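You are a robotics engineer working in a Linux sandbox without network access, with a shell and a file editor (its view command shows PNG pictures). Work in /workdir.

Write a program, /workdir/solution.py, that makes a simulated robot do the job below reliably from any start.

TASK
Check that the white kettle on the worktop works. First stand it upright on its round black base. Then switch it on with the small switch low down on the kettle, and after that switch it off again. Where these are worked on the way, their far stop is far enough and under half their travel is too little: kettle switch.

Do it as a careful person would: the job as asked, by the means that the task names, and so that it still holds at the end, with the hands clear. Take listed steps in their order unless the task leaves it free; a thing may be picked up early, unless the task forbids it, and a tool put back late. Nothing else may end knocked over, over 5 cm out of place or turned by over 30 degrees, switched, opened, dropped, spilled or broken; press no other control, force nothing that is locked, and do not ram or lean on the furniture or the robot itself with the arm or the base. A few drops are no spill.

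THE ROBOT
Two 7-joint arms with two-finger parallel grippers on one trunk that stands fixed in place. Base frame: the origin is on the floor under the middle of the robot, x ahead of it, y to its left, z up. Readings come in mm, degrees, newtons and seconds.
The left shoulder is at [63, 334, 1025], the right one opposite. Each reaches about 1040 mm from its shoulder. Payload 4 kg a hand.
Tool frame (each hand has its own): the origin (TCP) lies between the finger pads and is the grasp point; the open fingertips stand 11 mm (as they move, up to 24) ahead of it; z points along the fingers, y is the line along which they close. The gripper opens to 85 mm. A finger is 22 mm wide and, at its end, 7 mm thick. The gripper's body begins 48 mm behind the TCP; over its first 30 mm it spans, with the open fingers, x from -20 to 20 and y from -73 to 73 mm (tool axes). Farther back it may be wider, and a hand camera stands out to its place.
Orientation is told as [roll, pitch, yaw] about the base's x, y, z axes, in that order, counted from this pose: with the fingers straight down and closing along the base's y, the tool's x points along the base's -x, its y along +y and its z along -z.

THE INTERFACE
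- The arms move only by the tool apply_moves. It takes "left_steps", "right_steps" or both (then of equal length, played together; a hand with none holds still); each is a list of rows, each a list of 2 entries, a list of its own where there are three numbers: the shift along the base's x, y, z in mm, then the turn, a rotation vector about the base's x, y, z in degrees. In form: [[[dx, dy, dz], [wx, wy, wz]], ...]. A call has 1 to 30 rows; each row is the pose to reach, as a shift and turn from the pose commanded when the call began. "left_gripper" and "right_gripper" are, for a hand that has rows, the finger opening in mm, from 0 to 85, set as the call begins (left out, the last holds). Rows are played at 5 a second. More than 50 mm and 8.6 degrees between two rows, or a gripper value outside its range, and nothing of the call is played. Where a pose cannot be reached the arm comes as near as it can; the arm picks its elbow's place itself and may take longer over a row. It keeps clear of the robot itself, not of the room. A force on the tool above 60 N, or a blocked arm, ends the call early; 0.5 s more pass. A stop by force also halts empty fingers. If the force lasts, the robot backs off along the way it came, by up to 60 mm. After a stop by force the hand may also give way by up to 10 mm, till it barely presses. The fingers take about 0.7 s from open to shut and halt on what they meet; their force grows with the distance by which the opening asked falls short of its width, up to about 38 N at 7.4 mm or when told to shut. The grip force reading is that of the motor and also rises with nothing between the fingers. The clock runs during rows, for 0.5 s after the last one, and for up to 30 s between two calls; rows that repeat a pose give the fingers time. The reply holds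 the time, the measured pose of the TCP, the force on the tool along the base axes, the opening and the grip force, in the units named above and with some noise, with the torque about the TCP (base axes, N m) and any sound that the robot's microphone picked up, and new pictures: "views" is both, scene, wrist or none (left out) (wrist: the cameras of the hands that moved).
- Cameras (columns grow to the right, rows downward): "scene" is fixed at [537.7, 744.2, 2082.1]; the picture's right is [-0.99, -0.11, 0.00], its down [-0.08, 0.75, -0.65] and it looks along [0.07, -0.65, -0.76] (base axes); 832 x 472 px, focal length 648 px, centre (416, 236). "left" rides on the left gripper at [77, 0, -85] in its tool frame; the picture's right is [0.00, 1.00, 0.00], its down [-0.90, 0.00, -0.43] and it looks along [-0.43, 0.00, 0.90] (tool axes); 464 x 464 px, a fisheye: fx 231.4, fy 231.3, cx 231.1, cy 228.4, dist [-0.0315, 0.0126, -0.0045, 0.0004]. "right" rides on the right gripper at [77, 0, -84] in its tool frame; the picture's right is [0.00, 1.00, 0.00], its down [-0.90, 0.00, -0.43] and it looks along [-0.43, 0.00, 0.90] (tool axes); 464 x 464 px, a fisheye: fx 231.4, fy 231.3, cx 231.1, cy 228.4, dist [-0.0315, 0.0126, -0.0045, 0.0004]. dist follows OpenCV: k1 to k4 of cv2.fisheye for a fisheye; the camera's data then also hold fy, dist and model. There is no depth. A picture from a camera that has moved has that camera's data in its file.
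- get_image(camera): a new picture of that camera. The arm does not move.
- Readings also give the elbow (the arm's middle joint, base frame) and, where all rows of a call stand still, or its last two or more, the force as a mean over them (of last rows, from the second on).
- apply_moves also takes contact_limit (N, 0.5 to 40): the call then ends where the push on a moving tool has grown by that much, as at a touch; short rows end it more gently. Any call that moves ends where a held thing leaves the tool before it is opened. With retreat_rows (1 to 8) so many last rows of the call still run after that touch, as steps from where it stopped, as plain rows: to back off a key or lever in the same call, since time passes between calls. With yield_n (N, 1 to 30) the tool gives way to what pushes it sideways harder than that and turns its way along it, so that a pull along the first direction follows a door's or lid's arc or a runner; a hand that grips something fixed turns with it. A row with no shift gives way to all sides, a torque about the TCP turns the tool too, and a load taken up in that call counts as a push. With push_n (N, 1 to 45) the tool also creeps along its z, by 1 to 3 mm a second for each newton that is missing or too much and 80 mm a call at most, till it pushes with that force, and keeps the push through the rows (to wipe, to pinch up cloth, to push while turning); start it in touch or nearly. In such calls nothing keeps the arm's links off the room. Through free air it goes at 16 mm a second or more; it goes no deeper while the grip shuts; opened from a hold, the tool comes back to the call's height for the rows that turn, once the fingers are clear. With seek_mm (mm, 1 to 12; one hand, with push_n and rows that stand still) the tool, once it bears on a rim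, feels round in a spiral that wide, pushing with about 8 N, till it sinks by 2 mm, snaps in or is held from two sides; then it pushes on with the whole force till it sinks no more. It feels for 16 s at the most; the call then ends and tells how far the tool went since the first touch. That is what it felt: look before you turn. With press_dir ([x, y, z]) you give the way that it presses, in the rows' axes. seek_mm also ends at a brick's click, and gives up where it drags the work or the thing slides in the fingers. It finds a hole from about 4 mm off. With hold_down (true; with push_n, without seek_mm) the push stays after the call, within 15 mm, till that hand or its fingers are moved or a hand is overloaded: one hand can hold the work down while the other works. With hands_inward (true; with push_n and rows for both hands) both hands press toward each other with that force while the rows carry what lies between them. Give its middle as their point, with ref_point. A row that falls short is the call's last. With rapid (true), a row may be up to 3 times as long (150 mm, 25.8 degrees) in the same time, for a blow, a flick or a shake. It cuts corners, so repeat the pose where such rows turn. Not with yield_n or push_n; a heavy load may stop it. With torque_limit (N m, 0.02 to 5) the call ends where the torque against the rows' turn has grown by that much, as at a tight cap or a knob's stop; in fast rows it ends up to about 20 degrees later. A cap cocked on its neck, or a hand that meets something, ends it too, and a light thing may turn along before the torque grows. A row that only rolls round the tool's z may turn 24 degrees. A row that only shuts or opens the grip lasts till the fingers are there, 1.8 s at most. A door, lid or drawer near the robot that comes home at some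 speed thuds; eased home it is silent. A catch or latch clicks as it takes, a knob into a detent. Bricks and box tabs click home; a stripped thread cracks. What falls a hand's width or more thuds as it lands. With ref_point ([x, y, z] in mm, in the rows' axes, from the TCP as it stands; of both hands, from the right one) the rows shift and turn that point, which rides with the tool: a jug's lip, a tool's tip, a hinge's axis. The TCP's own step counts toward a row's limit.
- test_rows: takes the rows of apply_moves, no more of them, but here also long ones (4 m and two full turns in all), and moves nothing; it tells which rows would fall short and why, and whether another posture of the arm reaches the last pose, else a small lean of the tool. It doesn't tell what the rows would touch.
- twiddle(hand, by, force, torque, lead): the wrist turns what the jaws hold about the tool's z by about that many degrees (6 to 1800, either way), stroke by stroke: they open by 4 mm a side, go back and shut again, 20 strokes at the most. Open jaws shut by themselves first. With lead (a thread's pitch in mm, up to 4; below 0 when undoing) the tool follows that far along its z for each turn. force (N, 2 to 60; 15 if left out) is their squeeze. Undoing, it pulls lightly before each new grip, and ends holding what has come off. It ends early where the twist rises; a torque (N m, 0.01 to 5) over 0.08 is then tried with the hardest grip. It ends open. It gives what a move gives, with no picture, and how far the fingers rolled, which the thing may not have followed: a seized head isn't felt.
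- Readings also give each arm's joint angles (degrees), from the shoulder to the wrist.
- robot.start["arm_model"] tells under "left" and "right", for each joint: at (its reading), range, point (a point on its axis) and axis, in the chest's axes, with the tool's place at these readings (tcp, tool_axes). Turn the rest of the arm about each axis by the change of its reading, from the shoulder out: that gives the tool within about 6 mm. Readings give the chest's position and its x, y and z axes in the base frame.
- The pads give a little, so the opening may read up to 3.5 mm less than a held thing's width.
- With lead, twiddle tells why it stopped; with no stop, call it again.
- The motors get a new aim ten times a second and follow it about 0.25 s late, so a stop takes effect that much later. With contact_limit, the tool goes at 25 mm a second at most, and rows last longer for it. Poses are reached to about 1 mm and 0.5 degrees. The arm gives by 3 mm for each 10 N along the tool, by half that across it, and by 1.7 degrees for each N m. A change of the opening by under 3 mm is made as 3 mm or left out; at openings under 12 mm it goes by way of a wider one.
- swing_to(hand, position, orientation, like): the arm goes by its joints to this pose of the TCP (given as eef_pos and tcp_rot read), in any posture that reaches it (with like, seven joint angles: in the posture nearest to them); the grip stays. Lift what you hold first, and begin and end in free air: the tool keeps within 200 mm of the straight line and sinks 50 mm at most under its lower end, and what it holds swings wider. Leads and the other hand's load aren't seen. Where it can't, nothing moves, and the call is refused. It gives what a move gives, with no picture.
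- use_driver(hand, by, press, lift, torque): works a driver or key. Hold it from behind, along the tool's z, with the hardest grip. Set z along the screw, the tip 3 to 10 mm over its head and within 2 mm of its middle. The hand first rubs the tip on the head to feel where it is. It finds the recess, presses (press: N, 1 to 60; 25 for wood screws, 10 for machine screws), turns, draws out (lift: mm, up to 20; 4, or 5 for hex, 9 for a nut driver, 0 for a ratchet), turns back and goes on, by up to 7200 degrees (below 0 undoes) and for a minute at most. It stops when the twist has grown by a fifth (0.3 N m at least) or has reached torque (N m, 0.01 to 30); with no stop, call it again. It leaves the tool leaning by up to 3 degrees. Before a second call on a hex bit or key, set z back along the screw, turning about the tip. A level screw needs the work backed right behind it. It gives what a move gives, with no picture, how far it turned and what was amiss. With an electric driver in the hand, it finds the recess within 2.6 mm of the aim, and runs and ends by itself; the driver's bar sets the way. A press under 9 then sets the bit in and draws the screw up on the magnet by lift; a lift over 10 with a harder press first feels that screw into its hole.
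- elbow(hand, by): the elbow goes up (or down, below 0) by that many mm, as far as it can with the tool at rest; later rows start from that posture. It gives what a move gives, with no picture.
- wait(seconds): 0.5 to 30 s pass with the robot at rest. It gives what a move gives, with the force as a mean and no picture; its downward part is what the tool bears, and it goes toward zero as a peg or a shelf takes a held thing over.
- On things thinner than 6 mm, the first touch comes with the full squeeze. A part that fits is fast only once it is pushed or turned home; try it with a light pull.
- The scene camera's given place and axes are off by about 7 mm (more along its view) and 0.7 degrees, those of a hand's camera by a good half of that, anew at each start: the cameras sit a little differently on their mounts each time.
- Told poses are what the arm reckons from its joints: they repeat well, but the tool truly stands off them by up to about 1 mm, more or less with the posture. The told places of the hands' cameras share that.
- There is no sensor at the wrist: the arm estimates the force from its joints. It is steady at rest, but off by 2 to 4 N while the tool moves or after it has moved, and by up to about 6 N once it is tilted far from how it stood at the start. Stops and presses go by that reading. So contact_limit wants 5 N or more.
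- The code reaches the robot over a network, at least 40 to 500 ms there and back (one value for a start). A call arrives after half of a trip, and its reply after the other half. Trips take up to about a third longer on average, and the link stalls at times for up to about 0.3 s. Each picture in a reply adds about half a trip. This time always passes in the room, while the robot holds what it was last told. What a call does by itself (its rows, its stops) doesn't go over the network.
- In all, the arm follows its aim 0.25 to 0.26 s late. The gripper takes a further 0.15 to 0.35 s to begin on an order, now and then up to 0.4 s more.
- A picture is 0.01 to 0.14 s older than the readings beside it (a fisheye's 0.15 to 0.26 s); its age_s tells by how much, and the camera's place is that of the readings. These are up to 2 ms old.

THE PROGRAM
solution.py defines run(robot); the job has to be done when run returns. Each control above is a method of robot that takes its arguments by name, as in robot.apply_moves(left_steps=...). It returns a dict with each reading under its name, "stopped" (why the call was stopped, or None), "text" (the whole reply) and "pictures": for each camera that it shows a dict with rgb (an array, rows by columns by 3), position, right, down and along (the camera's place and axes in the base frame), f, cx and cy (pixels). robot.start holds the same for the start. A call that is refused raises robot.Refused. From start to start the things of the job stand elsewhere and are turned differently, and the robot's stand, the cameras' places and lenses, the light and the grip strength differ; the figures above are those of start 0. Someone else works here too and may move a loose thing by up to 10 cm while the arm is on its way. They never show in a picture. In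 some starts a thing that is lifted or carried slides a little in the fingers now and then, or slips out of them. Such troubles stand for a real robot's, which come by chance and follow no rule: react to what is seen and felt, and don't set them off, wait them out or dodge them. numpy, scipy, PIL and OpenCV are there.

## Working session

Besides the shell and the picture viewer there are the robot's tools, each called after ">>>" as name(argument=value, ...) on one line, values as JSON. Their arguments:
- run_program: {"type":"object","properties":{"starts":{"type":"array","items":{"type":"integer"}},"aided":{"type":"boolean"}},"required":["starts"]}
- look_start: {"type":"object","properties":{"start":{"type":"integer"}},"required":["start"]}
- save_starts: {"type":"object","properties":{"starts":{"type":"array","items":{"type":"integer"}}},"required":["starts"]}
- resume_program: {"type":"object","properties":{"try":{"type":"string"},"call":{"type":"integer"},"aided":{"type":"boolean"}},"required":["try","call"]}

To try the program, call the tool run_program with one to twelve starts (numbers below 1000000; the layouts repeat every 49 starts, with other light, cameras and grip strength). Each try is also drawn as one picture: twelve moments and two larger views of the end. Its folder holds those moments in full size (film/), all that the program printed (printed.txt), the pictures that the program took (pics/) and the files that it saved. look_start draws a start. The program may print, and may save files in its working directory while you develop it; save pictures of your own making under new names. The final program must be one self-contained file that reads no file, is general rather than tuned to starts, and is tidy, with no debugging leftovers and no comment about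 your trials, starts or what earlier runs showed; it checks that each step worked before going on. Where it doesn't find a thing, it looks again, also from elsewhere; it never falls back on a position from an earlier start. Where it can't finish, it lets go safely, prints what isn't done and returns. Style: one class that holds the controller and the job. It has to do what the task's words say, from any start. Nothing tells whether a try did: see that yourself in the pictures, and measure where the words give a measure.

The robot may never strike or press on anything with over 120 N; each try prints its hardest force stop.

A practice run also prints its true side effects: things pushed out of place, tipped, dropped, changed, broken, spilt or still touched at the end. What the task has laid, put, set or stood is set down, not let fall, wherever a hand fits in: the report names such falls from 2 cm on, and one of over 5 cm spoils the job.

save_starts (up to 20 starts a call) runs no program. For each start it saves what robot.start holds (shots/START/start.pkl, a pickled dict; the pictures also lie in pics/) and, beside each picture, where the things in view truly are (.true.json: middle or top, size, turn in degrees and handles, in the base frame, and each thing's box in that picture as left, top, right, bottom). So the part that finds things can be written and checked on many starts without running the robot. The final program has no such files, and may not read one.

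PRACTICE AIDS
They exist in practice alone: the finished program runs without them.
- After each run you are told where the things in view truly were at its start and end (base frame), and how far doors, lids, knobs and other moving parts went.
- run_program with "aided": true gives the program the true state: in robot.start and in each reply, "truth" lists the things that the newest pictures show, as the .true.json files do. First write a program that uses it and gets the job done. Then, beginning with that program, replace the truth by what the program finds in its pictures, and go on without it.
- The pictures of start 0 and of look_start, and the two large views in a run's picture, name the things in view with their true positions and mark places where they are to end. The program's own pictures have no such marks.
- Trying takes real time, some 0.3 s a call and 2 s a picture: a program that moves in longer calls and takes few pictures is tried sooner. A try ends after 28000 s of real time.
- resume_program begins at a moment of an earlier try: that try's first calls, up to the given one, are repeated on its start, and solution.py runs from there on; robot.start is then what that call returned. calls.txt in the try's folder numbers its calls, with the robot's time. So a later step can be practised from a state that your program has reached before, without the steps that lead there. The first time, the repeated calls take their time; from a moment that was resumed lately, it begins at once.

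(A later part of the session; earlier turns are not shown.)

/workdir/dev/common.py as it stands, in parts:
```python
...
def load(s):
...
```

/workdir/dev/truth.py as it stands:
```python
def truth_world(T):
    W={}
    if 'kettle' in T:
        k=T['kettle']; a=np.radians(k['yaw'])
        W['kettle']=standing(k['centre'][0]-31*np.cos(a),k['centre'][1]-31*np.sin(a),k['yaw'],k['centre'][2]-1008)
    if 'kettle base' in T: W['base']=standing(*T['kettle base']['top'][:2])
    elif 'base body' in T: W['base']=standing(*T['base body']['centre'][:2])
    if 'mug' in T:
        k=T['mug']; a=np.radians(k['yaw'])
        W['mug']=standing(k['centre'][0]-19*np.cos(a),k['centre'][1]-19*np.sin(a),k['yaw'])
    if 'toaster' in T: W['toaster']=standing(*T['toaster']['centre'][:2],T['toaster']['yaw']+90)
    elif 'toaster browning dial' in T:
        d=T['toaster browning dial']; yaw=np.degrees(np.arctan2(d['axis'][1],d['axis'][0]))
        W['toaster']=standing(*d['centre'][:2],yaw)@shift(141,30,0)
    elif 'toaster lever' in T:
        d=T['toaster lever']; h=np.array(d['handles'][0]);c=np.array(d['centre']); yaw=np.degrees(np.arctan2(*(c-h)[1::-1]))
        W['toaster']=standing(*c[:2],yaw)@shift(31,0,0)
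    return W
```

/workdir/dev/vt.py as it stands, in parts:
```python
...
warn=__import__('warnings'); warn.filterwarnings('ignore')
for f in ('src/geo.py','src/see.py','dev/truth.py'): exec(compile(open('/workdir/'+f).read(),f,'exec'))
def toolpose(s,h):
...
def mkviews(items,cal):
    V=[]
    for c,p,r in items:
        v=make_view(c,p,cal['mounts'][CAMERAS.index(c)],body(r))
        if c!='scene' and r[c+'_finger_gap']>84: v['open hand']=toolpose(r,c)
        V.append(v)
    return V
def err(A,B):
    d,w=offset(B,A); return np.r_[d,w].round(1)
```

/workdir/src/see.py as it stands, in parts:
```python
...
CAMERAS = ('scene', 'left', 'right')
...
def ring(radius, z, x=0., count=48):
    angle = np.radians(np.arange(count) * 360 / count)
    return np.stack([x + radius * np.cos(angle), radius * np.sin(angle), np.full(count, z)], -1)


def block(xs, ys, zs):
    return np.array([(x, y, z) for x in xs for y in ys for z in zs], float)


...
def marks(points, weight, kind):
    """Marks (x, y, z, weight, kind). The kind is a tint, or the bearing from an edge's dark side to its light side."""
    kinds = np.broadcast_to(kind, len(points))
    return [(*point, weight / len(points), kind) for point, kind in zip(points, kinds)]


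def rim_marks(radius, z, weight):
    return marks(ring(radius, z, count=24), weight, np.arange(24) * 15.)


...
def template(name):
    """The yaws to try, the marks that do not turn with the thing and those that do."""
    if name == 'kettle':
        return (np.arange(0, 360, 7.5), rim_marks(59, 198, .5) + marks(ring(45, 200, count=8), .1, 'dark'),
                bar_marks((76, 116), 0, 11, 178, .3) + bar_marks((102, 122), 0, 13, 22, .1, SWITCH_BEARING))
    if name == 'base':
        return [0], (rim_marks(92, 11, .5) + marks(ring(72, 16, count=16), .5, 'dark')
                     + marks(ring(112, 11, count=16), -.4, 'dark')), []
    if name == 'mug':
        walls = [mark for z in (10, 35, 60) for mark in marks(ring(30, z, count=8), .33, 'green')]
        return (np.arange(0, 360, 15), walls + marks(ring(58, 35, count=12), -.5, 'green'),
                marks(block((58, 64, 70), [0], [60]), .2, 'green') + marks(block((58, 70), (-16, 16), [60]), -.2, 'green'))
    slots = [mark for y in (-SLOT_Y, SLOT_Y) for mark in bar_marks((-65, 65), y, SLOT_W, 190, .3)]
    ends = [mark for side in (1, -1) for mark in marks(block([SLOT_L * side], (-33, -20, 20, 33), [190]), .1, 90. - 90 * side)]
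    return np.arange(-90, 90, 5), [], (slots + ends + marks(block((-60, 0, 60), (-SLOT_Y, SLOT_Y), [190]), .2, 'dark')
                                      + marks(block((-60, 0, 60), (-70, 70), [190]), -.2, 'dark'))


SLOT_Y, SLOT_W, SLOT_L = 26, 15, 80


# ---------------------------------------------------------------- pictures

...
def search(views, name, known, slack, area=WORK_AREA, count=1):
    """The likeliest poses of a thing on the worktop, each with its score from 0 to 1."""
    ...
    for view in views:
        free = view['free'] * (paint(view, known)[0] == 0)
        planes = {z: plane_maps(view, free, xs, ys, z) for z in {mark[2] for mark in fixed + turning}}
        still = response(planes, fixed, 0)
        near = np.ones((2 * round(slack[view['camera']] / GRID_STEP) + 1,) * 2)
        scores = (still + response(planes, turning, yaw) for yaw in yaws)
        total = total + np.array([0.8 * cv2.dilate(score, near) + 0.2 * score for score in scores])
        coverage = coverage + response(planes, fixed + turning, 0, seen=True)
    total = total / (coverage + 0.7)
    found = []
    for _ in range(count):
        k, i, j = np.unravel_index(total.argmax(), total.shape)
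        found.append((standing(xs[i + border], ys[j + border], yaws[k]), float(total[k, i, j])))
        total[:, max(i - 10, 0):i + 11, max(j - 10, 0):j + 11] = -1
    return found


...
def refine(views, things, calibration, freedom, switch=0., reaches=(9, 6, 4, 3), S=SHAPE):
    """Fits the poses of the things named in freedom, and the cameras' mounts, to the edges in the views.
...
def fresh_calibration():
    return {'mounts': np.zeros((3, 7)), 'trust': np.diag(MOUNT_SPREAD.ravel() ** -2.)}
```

View /workdir/out/a.png

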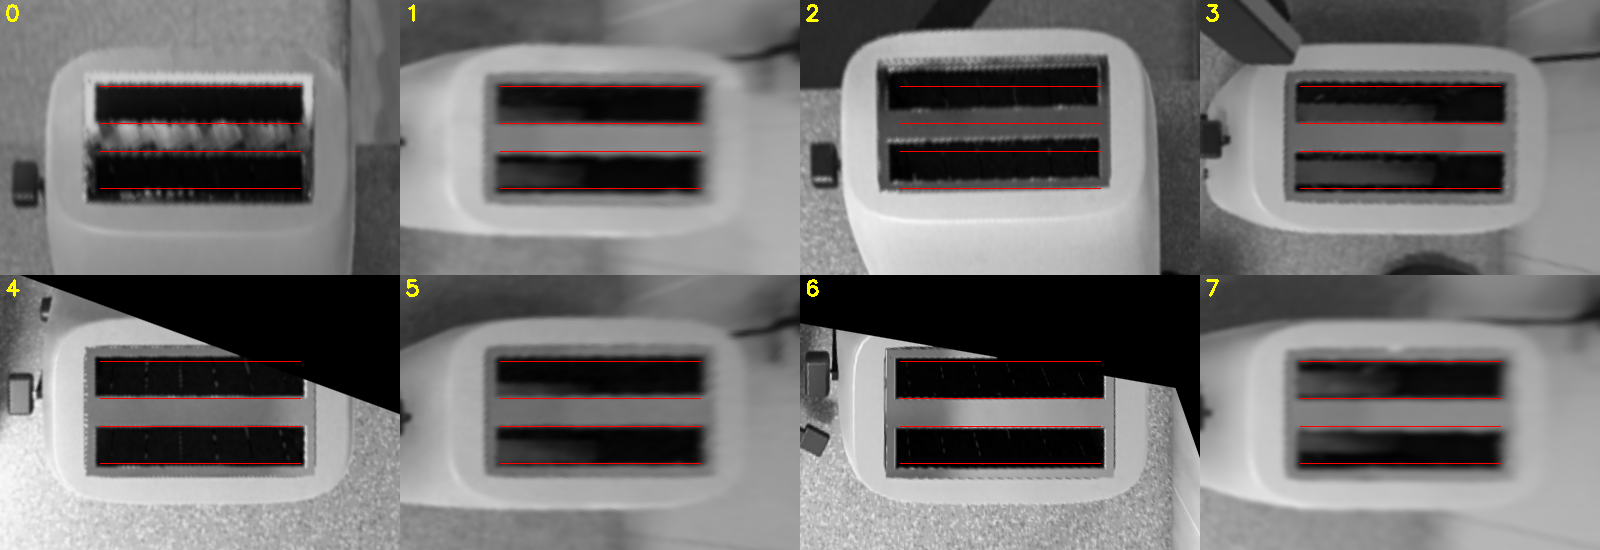

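```bash
cd /workdir; python3 - <<'E'
s=open('src/see.py').read()
s=s.replace("""SLOT_Y, SLOT_W, SLOT_L = 26, 15, 80


""","").replace("(-SLOT_Y, SLOT_Y)","(-28, 28)").replace("y, SLOT_W,","y, 16,").replace("SLOT_L * side","84 * side").replace("(-33, -20, 20, 33)","(-35, -21, 21, 35)")
s=s.replace("coverage + 0.7","coverage + 1.5")
s=s.replace("rim_marks(59, 198, .5) + marks(ring(45, 200, count=8), .1, 'dark')","rim_marks(59, 198, .5) + marks(ring(48, 198, count=8), .15, 'dark')\n                + marks(ring(76, 198, count=8), -.15, 'dark')")
s=s.replace("marks(block((58, 64, 70), [0], [60]), .2, 'green') + marks(block((58, 70), (-16, 16), [60]), -.2, 'green')","marks(block((58, 64, 70), [0], [60]), .2, 'green') + marks(block((58, 70), (-18, 18), [60]), -.4, 'green')")
open('src/see.py','w').write(s)
E
cat > /tmp/v.py <<'E'
exec(open('dev/vt.py').read())
np.set_printoptions(suppress=True,linewidth=200)
SL={'scene':15,'left':5,'right':5}
def full(V,VS,W,tag):
    cal=fresh_calibration(); th={}; out=[]
    for n in ('base','toaster','mug'):
        f=search(VS,n,{},SL,count=2); th[n]=f[0][0]
        e=err(th[n],W[n])[[0,1,5]].round() if n in W else th[n][:2,3]
        out.append(f"{n[0]} {f[0][1]:.2f}/{f[1][1]:.2f} {e}")
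    f=search(VS,'kettle',{},SL,count=5); R=[]
    for P,sc in f:
        t,c,q=refine(V,{**th,'kettle':P},cal,{'kettle':(.5,.2),'base':(1,.7)}); R.append((q['kettle'][0],t,q))
        if q['kettle'][0]>.7 and q['kettle'][1]>100: break
    i=int(np.argmax([r[0] for r in R])); t,q=R[i][1:]
    print(tag,*out,'k',i,f"{f[i][1]:.2f}",err(t['kettle'],W['kettle'])[[0,1,5]],err(t['base'],W['base'])[:2],[(round(float(a),2),int(b)) for k,(a,b) in q.items()])
for s in (30,2,37,21,14,43,7,5,25,27,19,41):
    S=pickle.load(open(f'runs/010_start{s}/shots.pkl','rb'))
    V=mkviews([(c,p,r) for c,p,T,r in S],fresh_calibration()); full(V,V[3:],truth_world(S[-1][2]),s)
for s in range(49):
    d,T=load(s); V=mkviews([(c,d['pictures'][c],d) for c in CAMERAS],fresh_calibration()); full(V,V,truth_world(T),s)
E
python3 /tmp/v.py
```

```text
30 b 0.51/0.21 [-13. -16.   0.] t 0.42/0.24 [ 895. -220.] m 0.41/0.19 [-1.  2.  2.] k 1 0.25 [ -0.6  -0.1 142.2] [-0.5 -1.3] [(0.41, 406), (0.83, 309)]
2 b 0.56/0.29 [2. 3. 0.] t 0.61/0.37 [ 6.  4. -0.] m 0.41/0.22 [  4.  -3. -30.] k 0 0.46 [ 0.   0.  -0.6] [ 0.4 -0.3] [(0.96, 419), (0.87, 301)]
37 b 0.41/0.23 [-3. 12.  0.] t 0.61/0.35 [ 905. -205.] m 0.42/0.20 [-2. -6. -2.] k 0 0.45 [-1.4  0.1 -0.1] [-0.9 -0.4] [(0.86, 333), (0.91, 225)]
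21 b 0.56/0.20 [2. 4. 0.] t 0.63/0.36 [ 2.  2. -1.] m 0.40/0.19 [1. 6. 9.] k 0 0.39 [-0.9  0.5 -0.2] [-0.3 -0.6] [(0.9, 387), (0.87, 331)]
14 b 0.49/0.25 [ 2. -4.  0.] t 0.63/0.34 [ 3.  5. -1.] m 0.32/0.18 [  7.  -2. -11.] k 0 0.35 [ 0.8 -0.2  0.2] [ 0.2 -0.1] [(0.9, 370), (0.88, 289)]
43 b 0.45/0.24 [ 2. -7.  0.] t 0.56/0.37 [-6. -3.  1.] m 0.29/0.17 [745. 675.] k 0 0.37 [ 0.  -3.1 -1.5] [1.7 0.4] [(0.86, 441), (0.5, 340)]
7 b 0.55/0.21 [ 6. -1.  0.] t 0.59/0.37 [-2.  7.  2.] m 0.45/0.20 [-3.  5.  7.] k 0 0.39 [ 0.3 -0.2 -0.1] [ 0.9 -2.2] [(0.81, 513), (0.9, 344)]
5 b 0.55/0.22 [-6. -6.  0.] t 0.49/0.39 [-2.  8.  0.] m 0.38/0.23 [-6.  3.  1.] k 0 0.38 [-0.4  0.9  0.3] [-0.2  1.4] [(0.95, 318), (0.89, 281)]
25 b 0.55/0.22 [-1.  3.  0.] t 0.60/0.35 [-3. 10. -1.] m 0.41/0.22 [-6.  8.  4.] k 0 0.37 [-0.4  0.5  0.5] [-0.2  0.9] [(0.95, 363), (0.9, 216)]
27 b 0.56/0.25 [-3.  7.  0.] t 0.62/0.36 [-2.  6.  0.] m 0.45/0.27 [ -0.   1. -35.] k 0 0.44 [0.3 0.5 0.3] [0.2 1.3] [(0.95, 478), (0.89, 310)]
19 b 0.43/0.23 [-9.  1.  0.] t 0.61/0.35 [ 1.  3. -2.] m 0.35/0.18 [-8. -1. 13.] k 0 0.46 [ 2.3 -0.4 -0.1] [ 2.2 -0.1] [(0.93, 357), (0.81, 250)]
41 b 0.57/0.21 [1. 1. 0.] t 0.65/0.38 [10. -4. -2.] m 0.43/0.21 [-1.  4.  3.] k 0 0.41 [0.4 1.4 0.2] [0.9 1.4] [(0.93, 410), (0.95, 294)]
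0 b 0.38/0.20 [-5. -6.  0.] t 0.39/0.25 [ -6. -11.   0.] m 0.46/0.22 [-10.   3. -80.] k 0 0.39 [ 1.8  4.4 -0. ] [0.8 5.1] [(0.91, 211), (0.91, 92)]
1 b 0.44/0.17 [-6. -7.  0.] t 0.35/0.22 [ 22. -22.   1.] m 0.51/0.30 [ -6.  -5. -14.] k 0 0.28 [-1.  -0.7 -0. ] [-0.6  0.3] [(0.88, 145), (0.9, 96)]
2 b 0.34/0.22 [  2. -17.   0.] t 0.36/0.25 [ 865. -200.] m 0.49/0.25 [-11.   2. -90.] k 0 0.32 [ 2.4  0.9 -0.7] [12.3 -8. ] [(0.97, 190), (0.37, 105)]
3 b 0.39/0.16 [7. 2. 0.] t 0.42/0.26 [ 4. -3.  1.] m 0.48/0.24 [-12.  -1.  -4.] k 0 0.43 [ 1.6 -0.9  0.5] [0.9 0.4] [(0.94, 267), (0.9, 122)]
4 b 0.39/0.27 [-12.  -9.   0.] t 0.37/0.25 [  8. -11.  -2.] m 0.47/0.28 [-11.  -3. -87.] k 0 0.30 [ 1.7 -2.1 -0.2] [-9.4  2.5] [(0.85, 268), (0.34, 139)]
5 b 0.38/0.19 [-11. -26.   0.] t 0.39/0.25 [ 860. -300.] m 0.45/0.26 [-11.  -7. -89.] k 0 0.29 [-2.3 -2.2  0.4] [-2.5 -3.3] [(0.98, 131), (0.89, 90)]
6 b 0.32/0.18 [-1. -5.  0.] t 0.36/0.31 [ 845. -355.] m 0.36/0.29 [ -23.   -1. -109.] k 0 0.32 [1.5 0.3 0.5] [1.6 1.1] [(0.92, 196), (0.9, 144)]
7 b 0.43/0.21 [ -4. -11.   0.] t 0.37/0.24 [-2. -3.  2.] m 0.48/0.26 [  -3.    0. -128.] k 0 0.42 [ 0.6 -1.3 -0.2] [ 2.9 -4.9] [(0.82, 248), (0.88, 130)]
8 b 0.33/0.19 [-6. -8.  0.] t 0.38/0.25 [ 885. -295.] m 0.43/0.25 [-14.  -1. -89.] k 0 0.34 [-1.   0.1 -0.7] [-12.4   3.4] [(0.96, 222), (0.22, 153)]
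9 b 0.32/0.20 [-19. -10.   0.] t 0.39/0.26 [ 905. -225.] m 0.39/0.20 [ -30.   -3. -119.] k 0 0.34 [-3.1 -1.2 -0.1] [-17.1  -2.9] [(0.88, 240), (0.28, 143)]
10 b 0.32/0.17 [-5. -9.  0.] t 0.20/0.19 [-485. -218.   11.] m 0.49/0.19 [  -4.  -11. -149.] k 0 0.30 [-0.8 -2.8  0.2] [-1.1 -3.7] [(0.9, 158), (0.98, 90)]
11 b 0.34/0.22 [-2. -9.  0.] t 0.38/0.25 [ 780. -380.] m 0.40/0.26 [-6. 12.  7.] k 0 0.42 [-1.3 -1.  -0.2] [-0.6 -3. ] [(0.91, 233), (0.72, 102)]
12 b 0.32/0.21 [29. -9.  0.] t 0.35/0.27 [ 820. -360.] m 0.40/0.23 [-12.   7. -82.] k 1 0.24 [3.  4.1 0.4] [ 8.6 -3.1] [(0.87, 141), (0.45, 109)]
13 b 0.27/0.21 [-24.  -8.   0.] t 0.39/0.24 [-19.  -8.  -0.] m 0.44/0.29 [ -9.   1. -75.] k 0 0.27 [ 0.8  0.4 -0.4] [1.8 0.5] [(0.9, 279), (0.87, 65)]
14 b 0.43/0.19 [-3. -4.  0.] t 0.39/0.23 [845. 405.] m 0.39/0.20 [  7.  -7. -11.] k 0 0.36 [ 0.7 -0.8  0.2] [ 0.  -0.8] [(0.88, 216), (0.89, 129)]
15 b 0.39/0.23 [ 15. -24.   0.] t 0.38/0.25 [ -8. -14.   2.] m 0.33/0.20 [-16.  -1.  -8.] k 0 0.32 [ 2.7 -2.1 -0.7] [ 3.  -4.6] [(0.93, 159), (0.9, 110)]
16 b 0.36/0.18 [ -6. -13.   0.] t 0.23/0.22 [470. -25.] m 0.43/0.24 [ -9.  -6. -88.] k 0 0.28 [0.8 0.5 0.1] [0.3 0.8] [(0.86, 178), (0.93, 124)]
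17 b 0.38/0.24 [ 7. 15.  0.] t 0.37/0.23 [ 8.  5. -0.] m 0.45/0.32 [-15.   1. -81.] k 0 0.34 [-1.8 -1.7  0.4] [-1.9 -1.1] [(0.92, 237), (0.84, 127)]
18 b 0.37/0.18 [-1. 16.  0.] t 0.29/0.21 [ 860. -245.] m 0.48/0.25 [-7. 10. 49.] k 0 0.25 [ 1.  -0.   0.6] [ 2.3 -0.9] [(0.92, 164), (0.94, 80)]
19 b 0.41/0.19 [-14.  -4.   0.] t 0.34/0.25 [ 840. -160.] m 0.40/0.21 [-8. -1. 13.] k 0 0.29 [-0.6  1.4 -0.1] [-1.1  1.4] [(0.9, 127), (0.81, 101)]
20 b 0.33/0.19 [-16.  -2.   0.] t 0.39/0.24 [ 860. -250.] m 0.51/0.28 [ -8. -13. 136.] k 0 0.35 [-1.5 -1.7  0. ] [-0.9 -1.3] [(0.92, 160), (0.86, 92)]
21 b 0.37/0.20 [12. -6.  0.] t 0.37/0.25 [ 7.  2. -1.] m 0.43/0.25 [ -9.   6. -81.] k 0 0.27 [-2.8  0.3 -0.4] [-1.4 -1.4] [(0.89, 179), (0.84, 122)]
22 b 0.36/0.21 [-18.  -6.   0.] t 0.35/0.25 [ 905. -220.] m 0.44/0.26 [-11.   3.  14.] k 0 0.31 [ 0.  -1.1  0.6] [-12.3   1. ] [(0.97, 229), (0.16, 118)]
23 b 0.36/0.21 [-15. -24.   0.] t 0.36/0.28 [ 850. -400.] m 0.36/0.31 [-17.  -1.  -3.] k 0 0.32 [ 1.7 -5.   0.6] [ 0.9 -2.4] [(0.9, 232), (0.72, 130)]
24 b 0.43/0.26 [-12.  -6.   0.] t 0.36/0.26 [ 860. -270.] m 0.44/0.28 [-9.  5. 47.] k 0 0.35 [-2.5 -0.1 -0.5] [-2.1 -0.5] [(0.88, 261), (0.77, 138)]
25 b 0.35/0.18 [ -6. -12.   0.] t 0.40/0.27 [-3. -5. -1.] m 0.45/0.25 [ -16.   -7. -146.] k 0 0.31 [ 1.  -1.1  0.6] [1.5 0.1] [(0.95, 147), (0.89, 75)]
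26 b 0.37/0.20 [-2. -4.  0.] t 0.38/0.23 [ 830. -290.] m 0.39/0.22 [-8.  5.  7.] k 0 0.34 [ 1.4 -2.4  0.1] [ 1.9 -3.3] [(0.94, 164), (0.86, 120)]
27 b 0.30/0.29 [  2. -18.   0.] t 0.36/0.23 [ 805. -325.] m 0.49/0.30 [-15.  -4.  -5.] k 0 0.34 [-1.3 -1.   0.4] [-1.9  1.4] [(0.97, 227), (0.87, 101)]
28 b 0.33/0.19 [-5. -6.  0.] t 0.22/0.20 [-395.  234.  -93.] m 0.38/0.34 [ 2. 12. 17.] k 0 0.31 [-3.6  0.4  0.1] [-3.8 -1.4] [(0.73, 198), (0.92, 125)]
29 b 0.32/0.24 [22.  9.  0.] t 0.38/0.28 [ 900. -270.] m 0.37/0.27 [-17.  -4.  50.] k 0 0.33 [ 1.  -2.  -0.1] [ 0.7 10.8] [(0.96, 200), (0.33, 98)]
30 b 0.35/0.20 [ -3. -21.   0.] t 0.37/0.25 [ 910. -245.] m 0.43/0.33 [9. 2. 2.] k 0 0.24 [-3.1 -3.1 -0.6] [-3.2 -4.3] [(0.91, 148), (0.79, 112)]
31 b 0.37/0.24 [-10.  -7.   0.] t 0.23/0.21 [ 64. 710.  84.] m 0.43/0.21 [ -19.   -4. -116.] k 0 0.31 [-2.   0.5 -0.1] [-2.9  0.6] [(0.92, 244), (0.88, 99)]
32 b 0.38/0.18 [-10.  10.   0.] t 0.39/0.24 [ 875. -285.] m 0.38/0.23 [-18.   2. 155.] k 0 0.34 [ 0.3  0.6 -0.1] [0.6 0.6] [(0.91, 235), (0.9, 121)]
33 b 0.26/0.21 [4. 3. 0.] t 0.27/0.21 [ 905. -175.] m 0.45/0.21 [-7. -2. 44.] k 0 0.29 [-0.8 -1.   0.5] [-0.8  1.7] [(0.92, 210), (1.0, 48)]
34 b 0.35/0.19 [11.  9.  0.] t 0.36/0.26 [ 1. -5.  1.] m 0.44/0.22 [ -7.  -3. -79.] k 0 0.39 [-0.1 -1.2 -0.1] [-0.7  0.1] [(0.91, 225), (0.78, 106)]
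35 b 0.32/0.24 [-3.  8.  0.] t 0.35/0.22 [ 3.  5. -2.] m 0.50/0.34 [  -6.   -8. -102.] k 0 0.31 [-1.1 -1.9 -0.3] [-0.2 -3. ] [(0.93, 270), (0.91, 108)]
36 b 0.34/0.18 [  4. -16.   0.] t 0.38/0.23 [  4. -31.   2.] m 0.50/0.30 [ 2. -1. 52.] k 0 0.31 [ 0.5 -2.  -0.2] [ 0.7 -2.3] [(0.9, 188), (0.95, 79)]
37 b 0.33/0.22 [-8. -8.  0.] t 0.34/0.23 [ 900. -210.] m 0.49/0.20 [-12.  -6. -17.] k 0 0.29 [-2.9  1.6 -0.2] [-2.5  1.6] [(0.88, 136), (0.93, 83)]
38 b 0.37/0.22 [1. 3. 0.] t 0.39/0.24 [ 885. -225.] m 0.40/0.24 [ -0.  -5. -90.] k 0 0.34 [ 2.1  0.  -0.4] [ 1.8 -0.8] [(0.98, 213), (0.9, 129)]
39 b 0.37/0.18 [-4. 14.  0.] t 0.39/0.23 [ 4. 18. -1.] m 0.42/0.26 [ -12.    4. -146.] k 0 0.39 [-1.   1.6 -0.5] [-0.6  0.9] [(0.98, 235), (0.88, 108)]
40 b 0.43/0.24 [ 3. -6.  0.] t 0.37/0.25 [-3. -1.  3.] m 0.37/0.21 [ -2.   0. -67.] k 0 0.43 [ 0.1 -1.4  0.1] [ 0.6 -3.4] [(0.95, 302), (0.94, 163)]
41 b 0.41/0.19 [-9. -4.  0.] t 0.39/0.25 [10. -4. -2.] m 0.46/0.34 [ -11.   -6. -132.] k 0 0.27 [0.8 0.6 0.1] [1.2 1.6] [(0.93, 158), (0.97, 104)]
42 b 0.33/0.19 [-7. -2.  0.] t 0.32/0.21 [ 865. -255.] m 0.53/0.26 [ -9.  -6. -75.] k 0 0.35 [-2.1  0.3  0.1] [-2.4  0.8] [(0.93, 226), (0.89, 109)]
43 b 0.39/0.24 [12. -7.  0.] t 0.37/0.27 [-6. -8.  1.] m 0.18/0.16 [735. 630.] k 0 0.30 [  3.9 -12.9  -0.6] [ 8.  -2.4] [(0.84, 195), (0.45, 131)]
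44 b 0.48/0.20 [-7. -3.  0.] t 0.36/0.23 [ 860. -170.] m 0.45/0.20 [-11.   3.  14.] k 0 0.28 [-0.5 -0.5  0.1] [0.1 0.1] [(0.95, 135), (0.93, 125)]
45 b 0.37/0.18 [-9. 11.  0.] t 0.21/0.20 [ 240. -215.] m 0.43/0.23 [-12.   4.  -3.] k 0 0.31 [ 0.3 -1.7 -0.5] [ 0.8 -1.8] [(0.91, 245), (0.85, 111)]
46 b 0.43/0.23 [-9. -8.  0.] t 0.36/0.22 [-12. -43.   3.] m 0.50/0.27 [-13. -10. -12.] k 0 0.29 [-1.9 -0.1  0.5] [-1.9  1.8] [(0.86, 208), (0.88, 134)]
47 b 0.35/0.20 [-8.  4.  0.] t 0.38/0.25 [ 860. -185.] m 0.44/0.24 [ -14.    2. -118.] k 0 0.32 [-0.4  0.4 -0.2] [-0.8 -0.2] [(0.97, 159), (0.88, 112)]
48 b 0.37/0.20 [  3. -25.   0.] t 0.35/0.21 [ 12. -29.   1.] m 0.49/0.23 [ 1. -7. -4.] k 0 0.34 [ 0.5 -4.  -0.4] [ 1.  -4.5] [(0.89, 191), (0.88, 126)]
```

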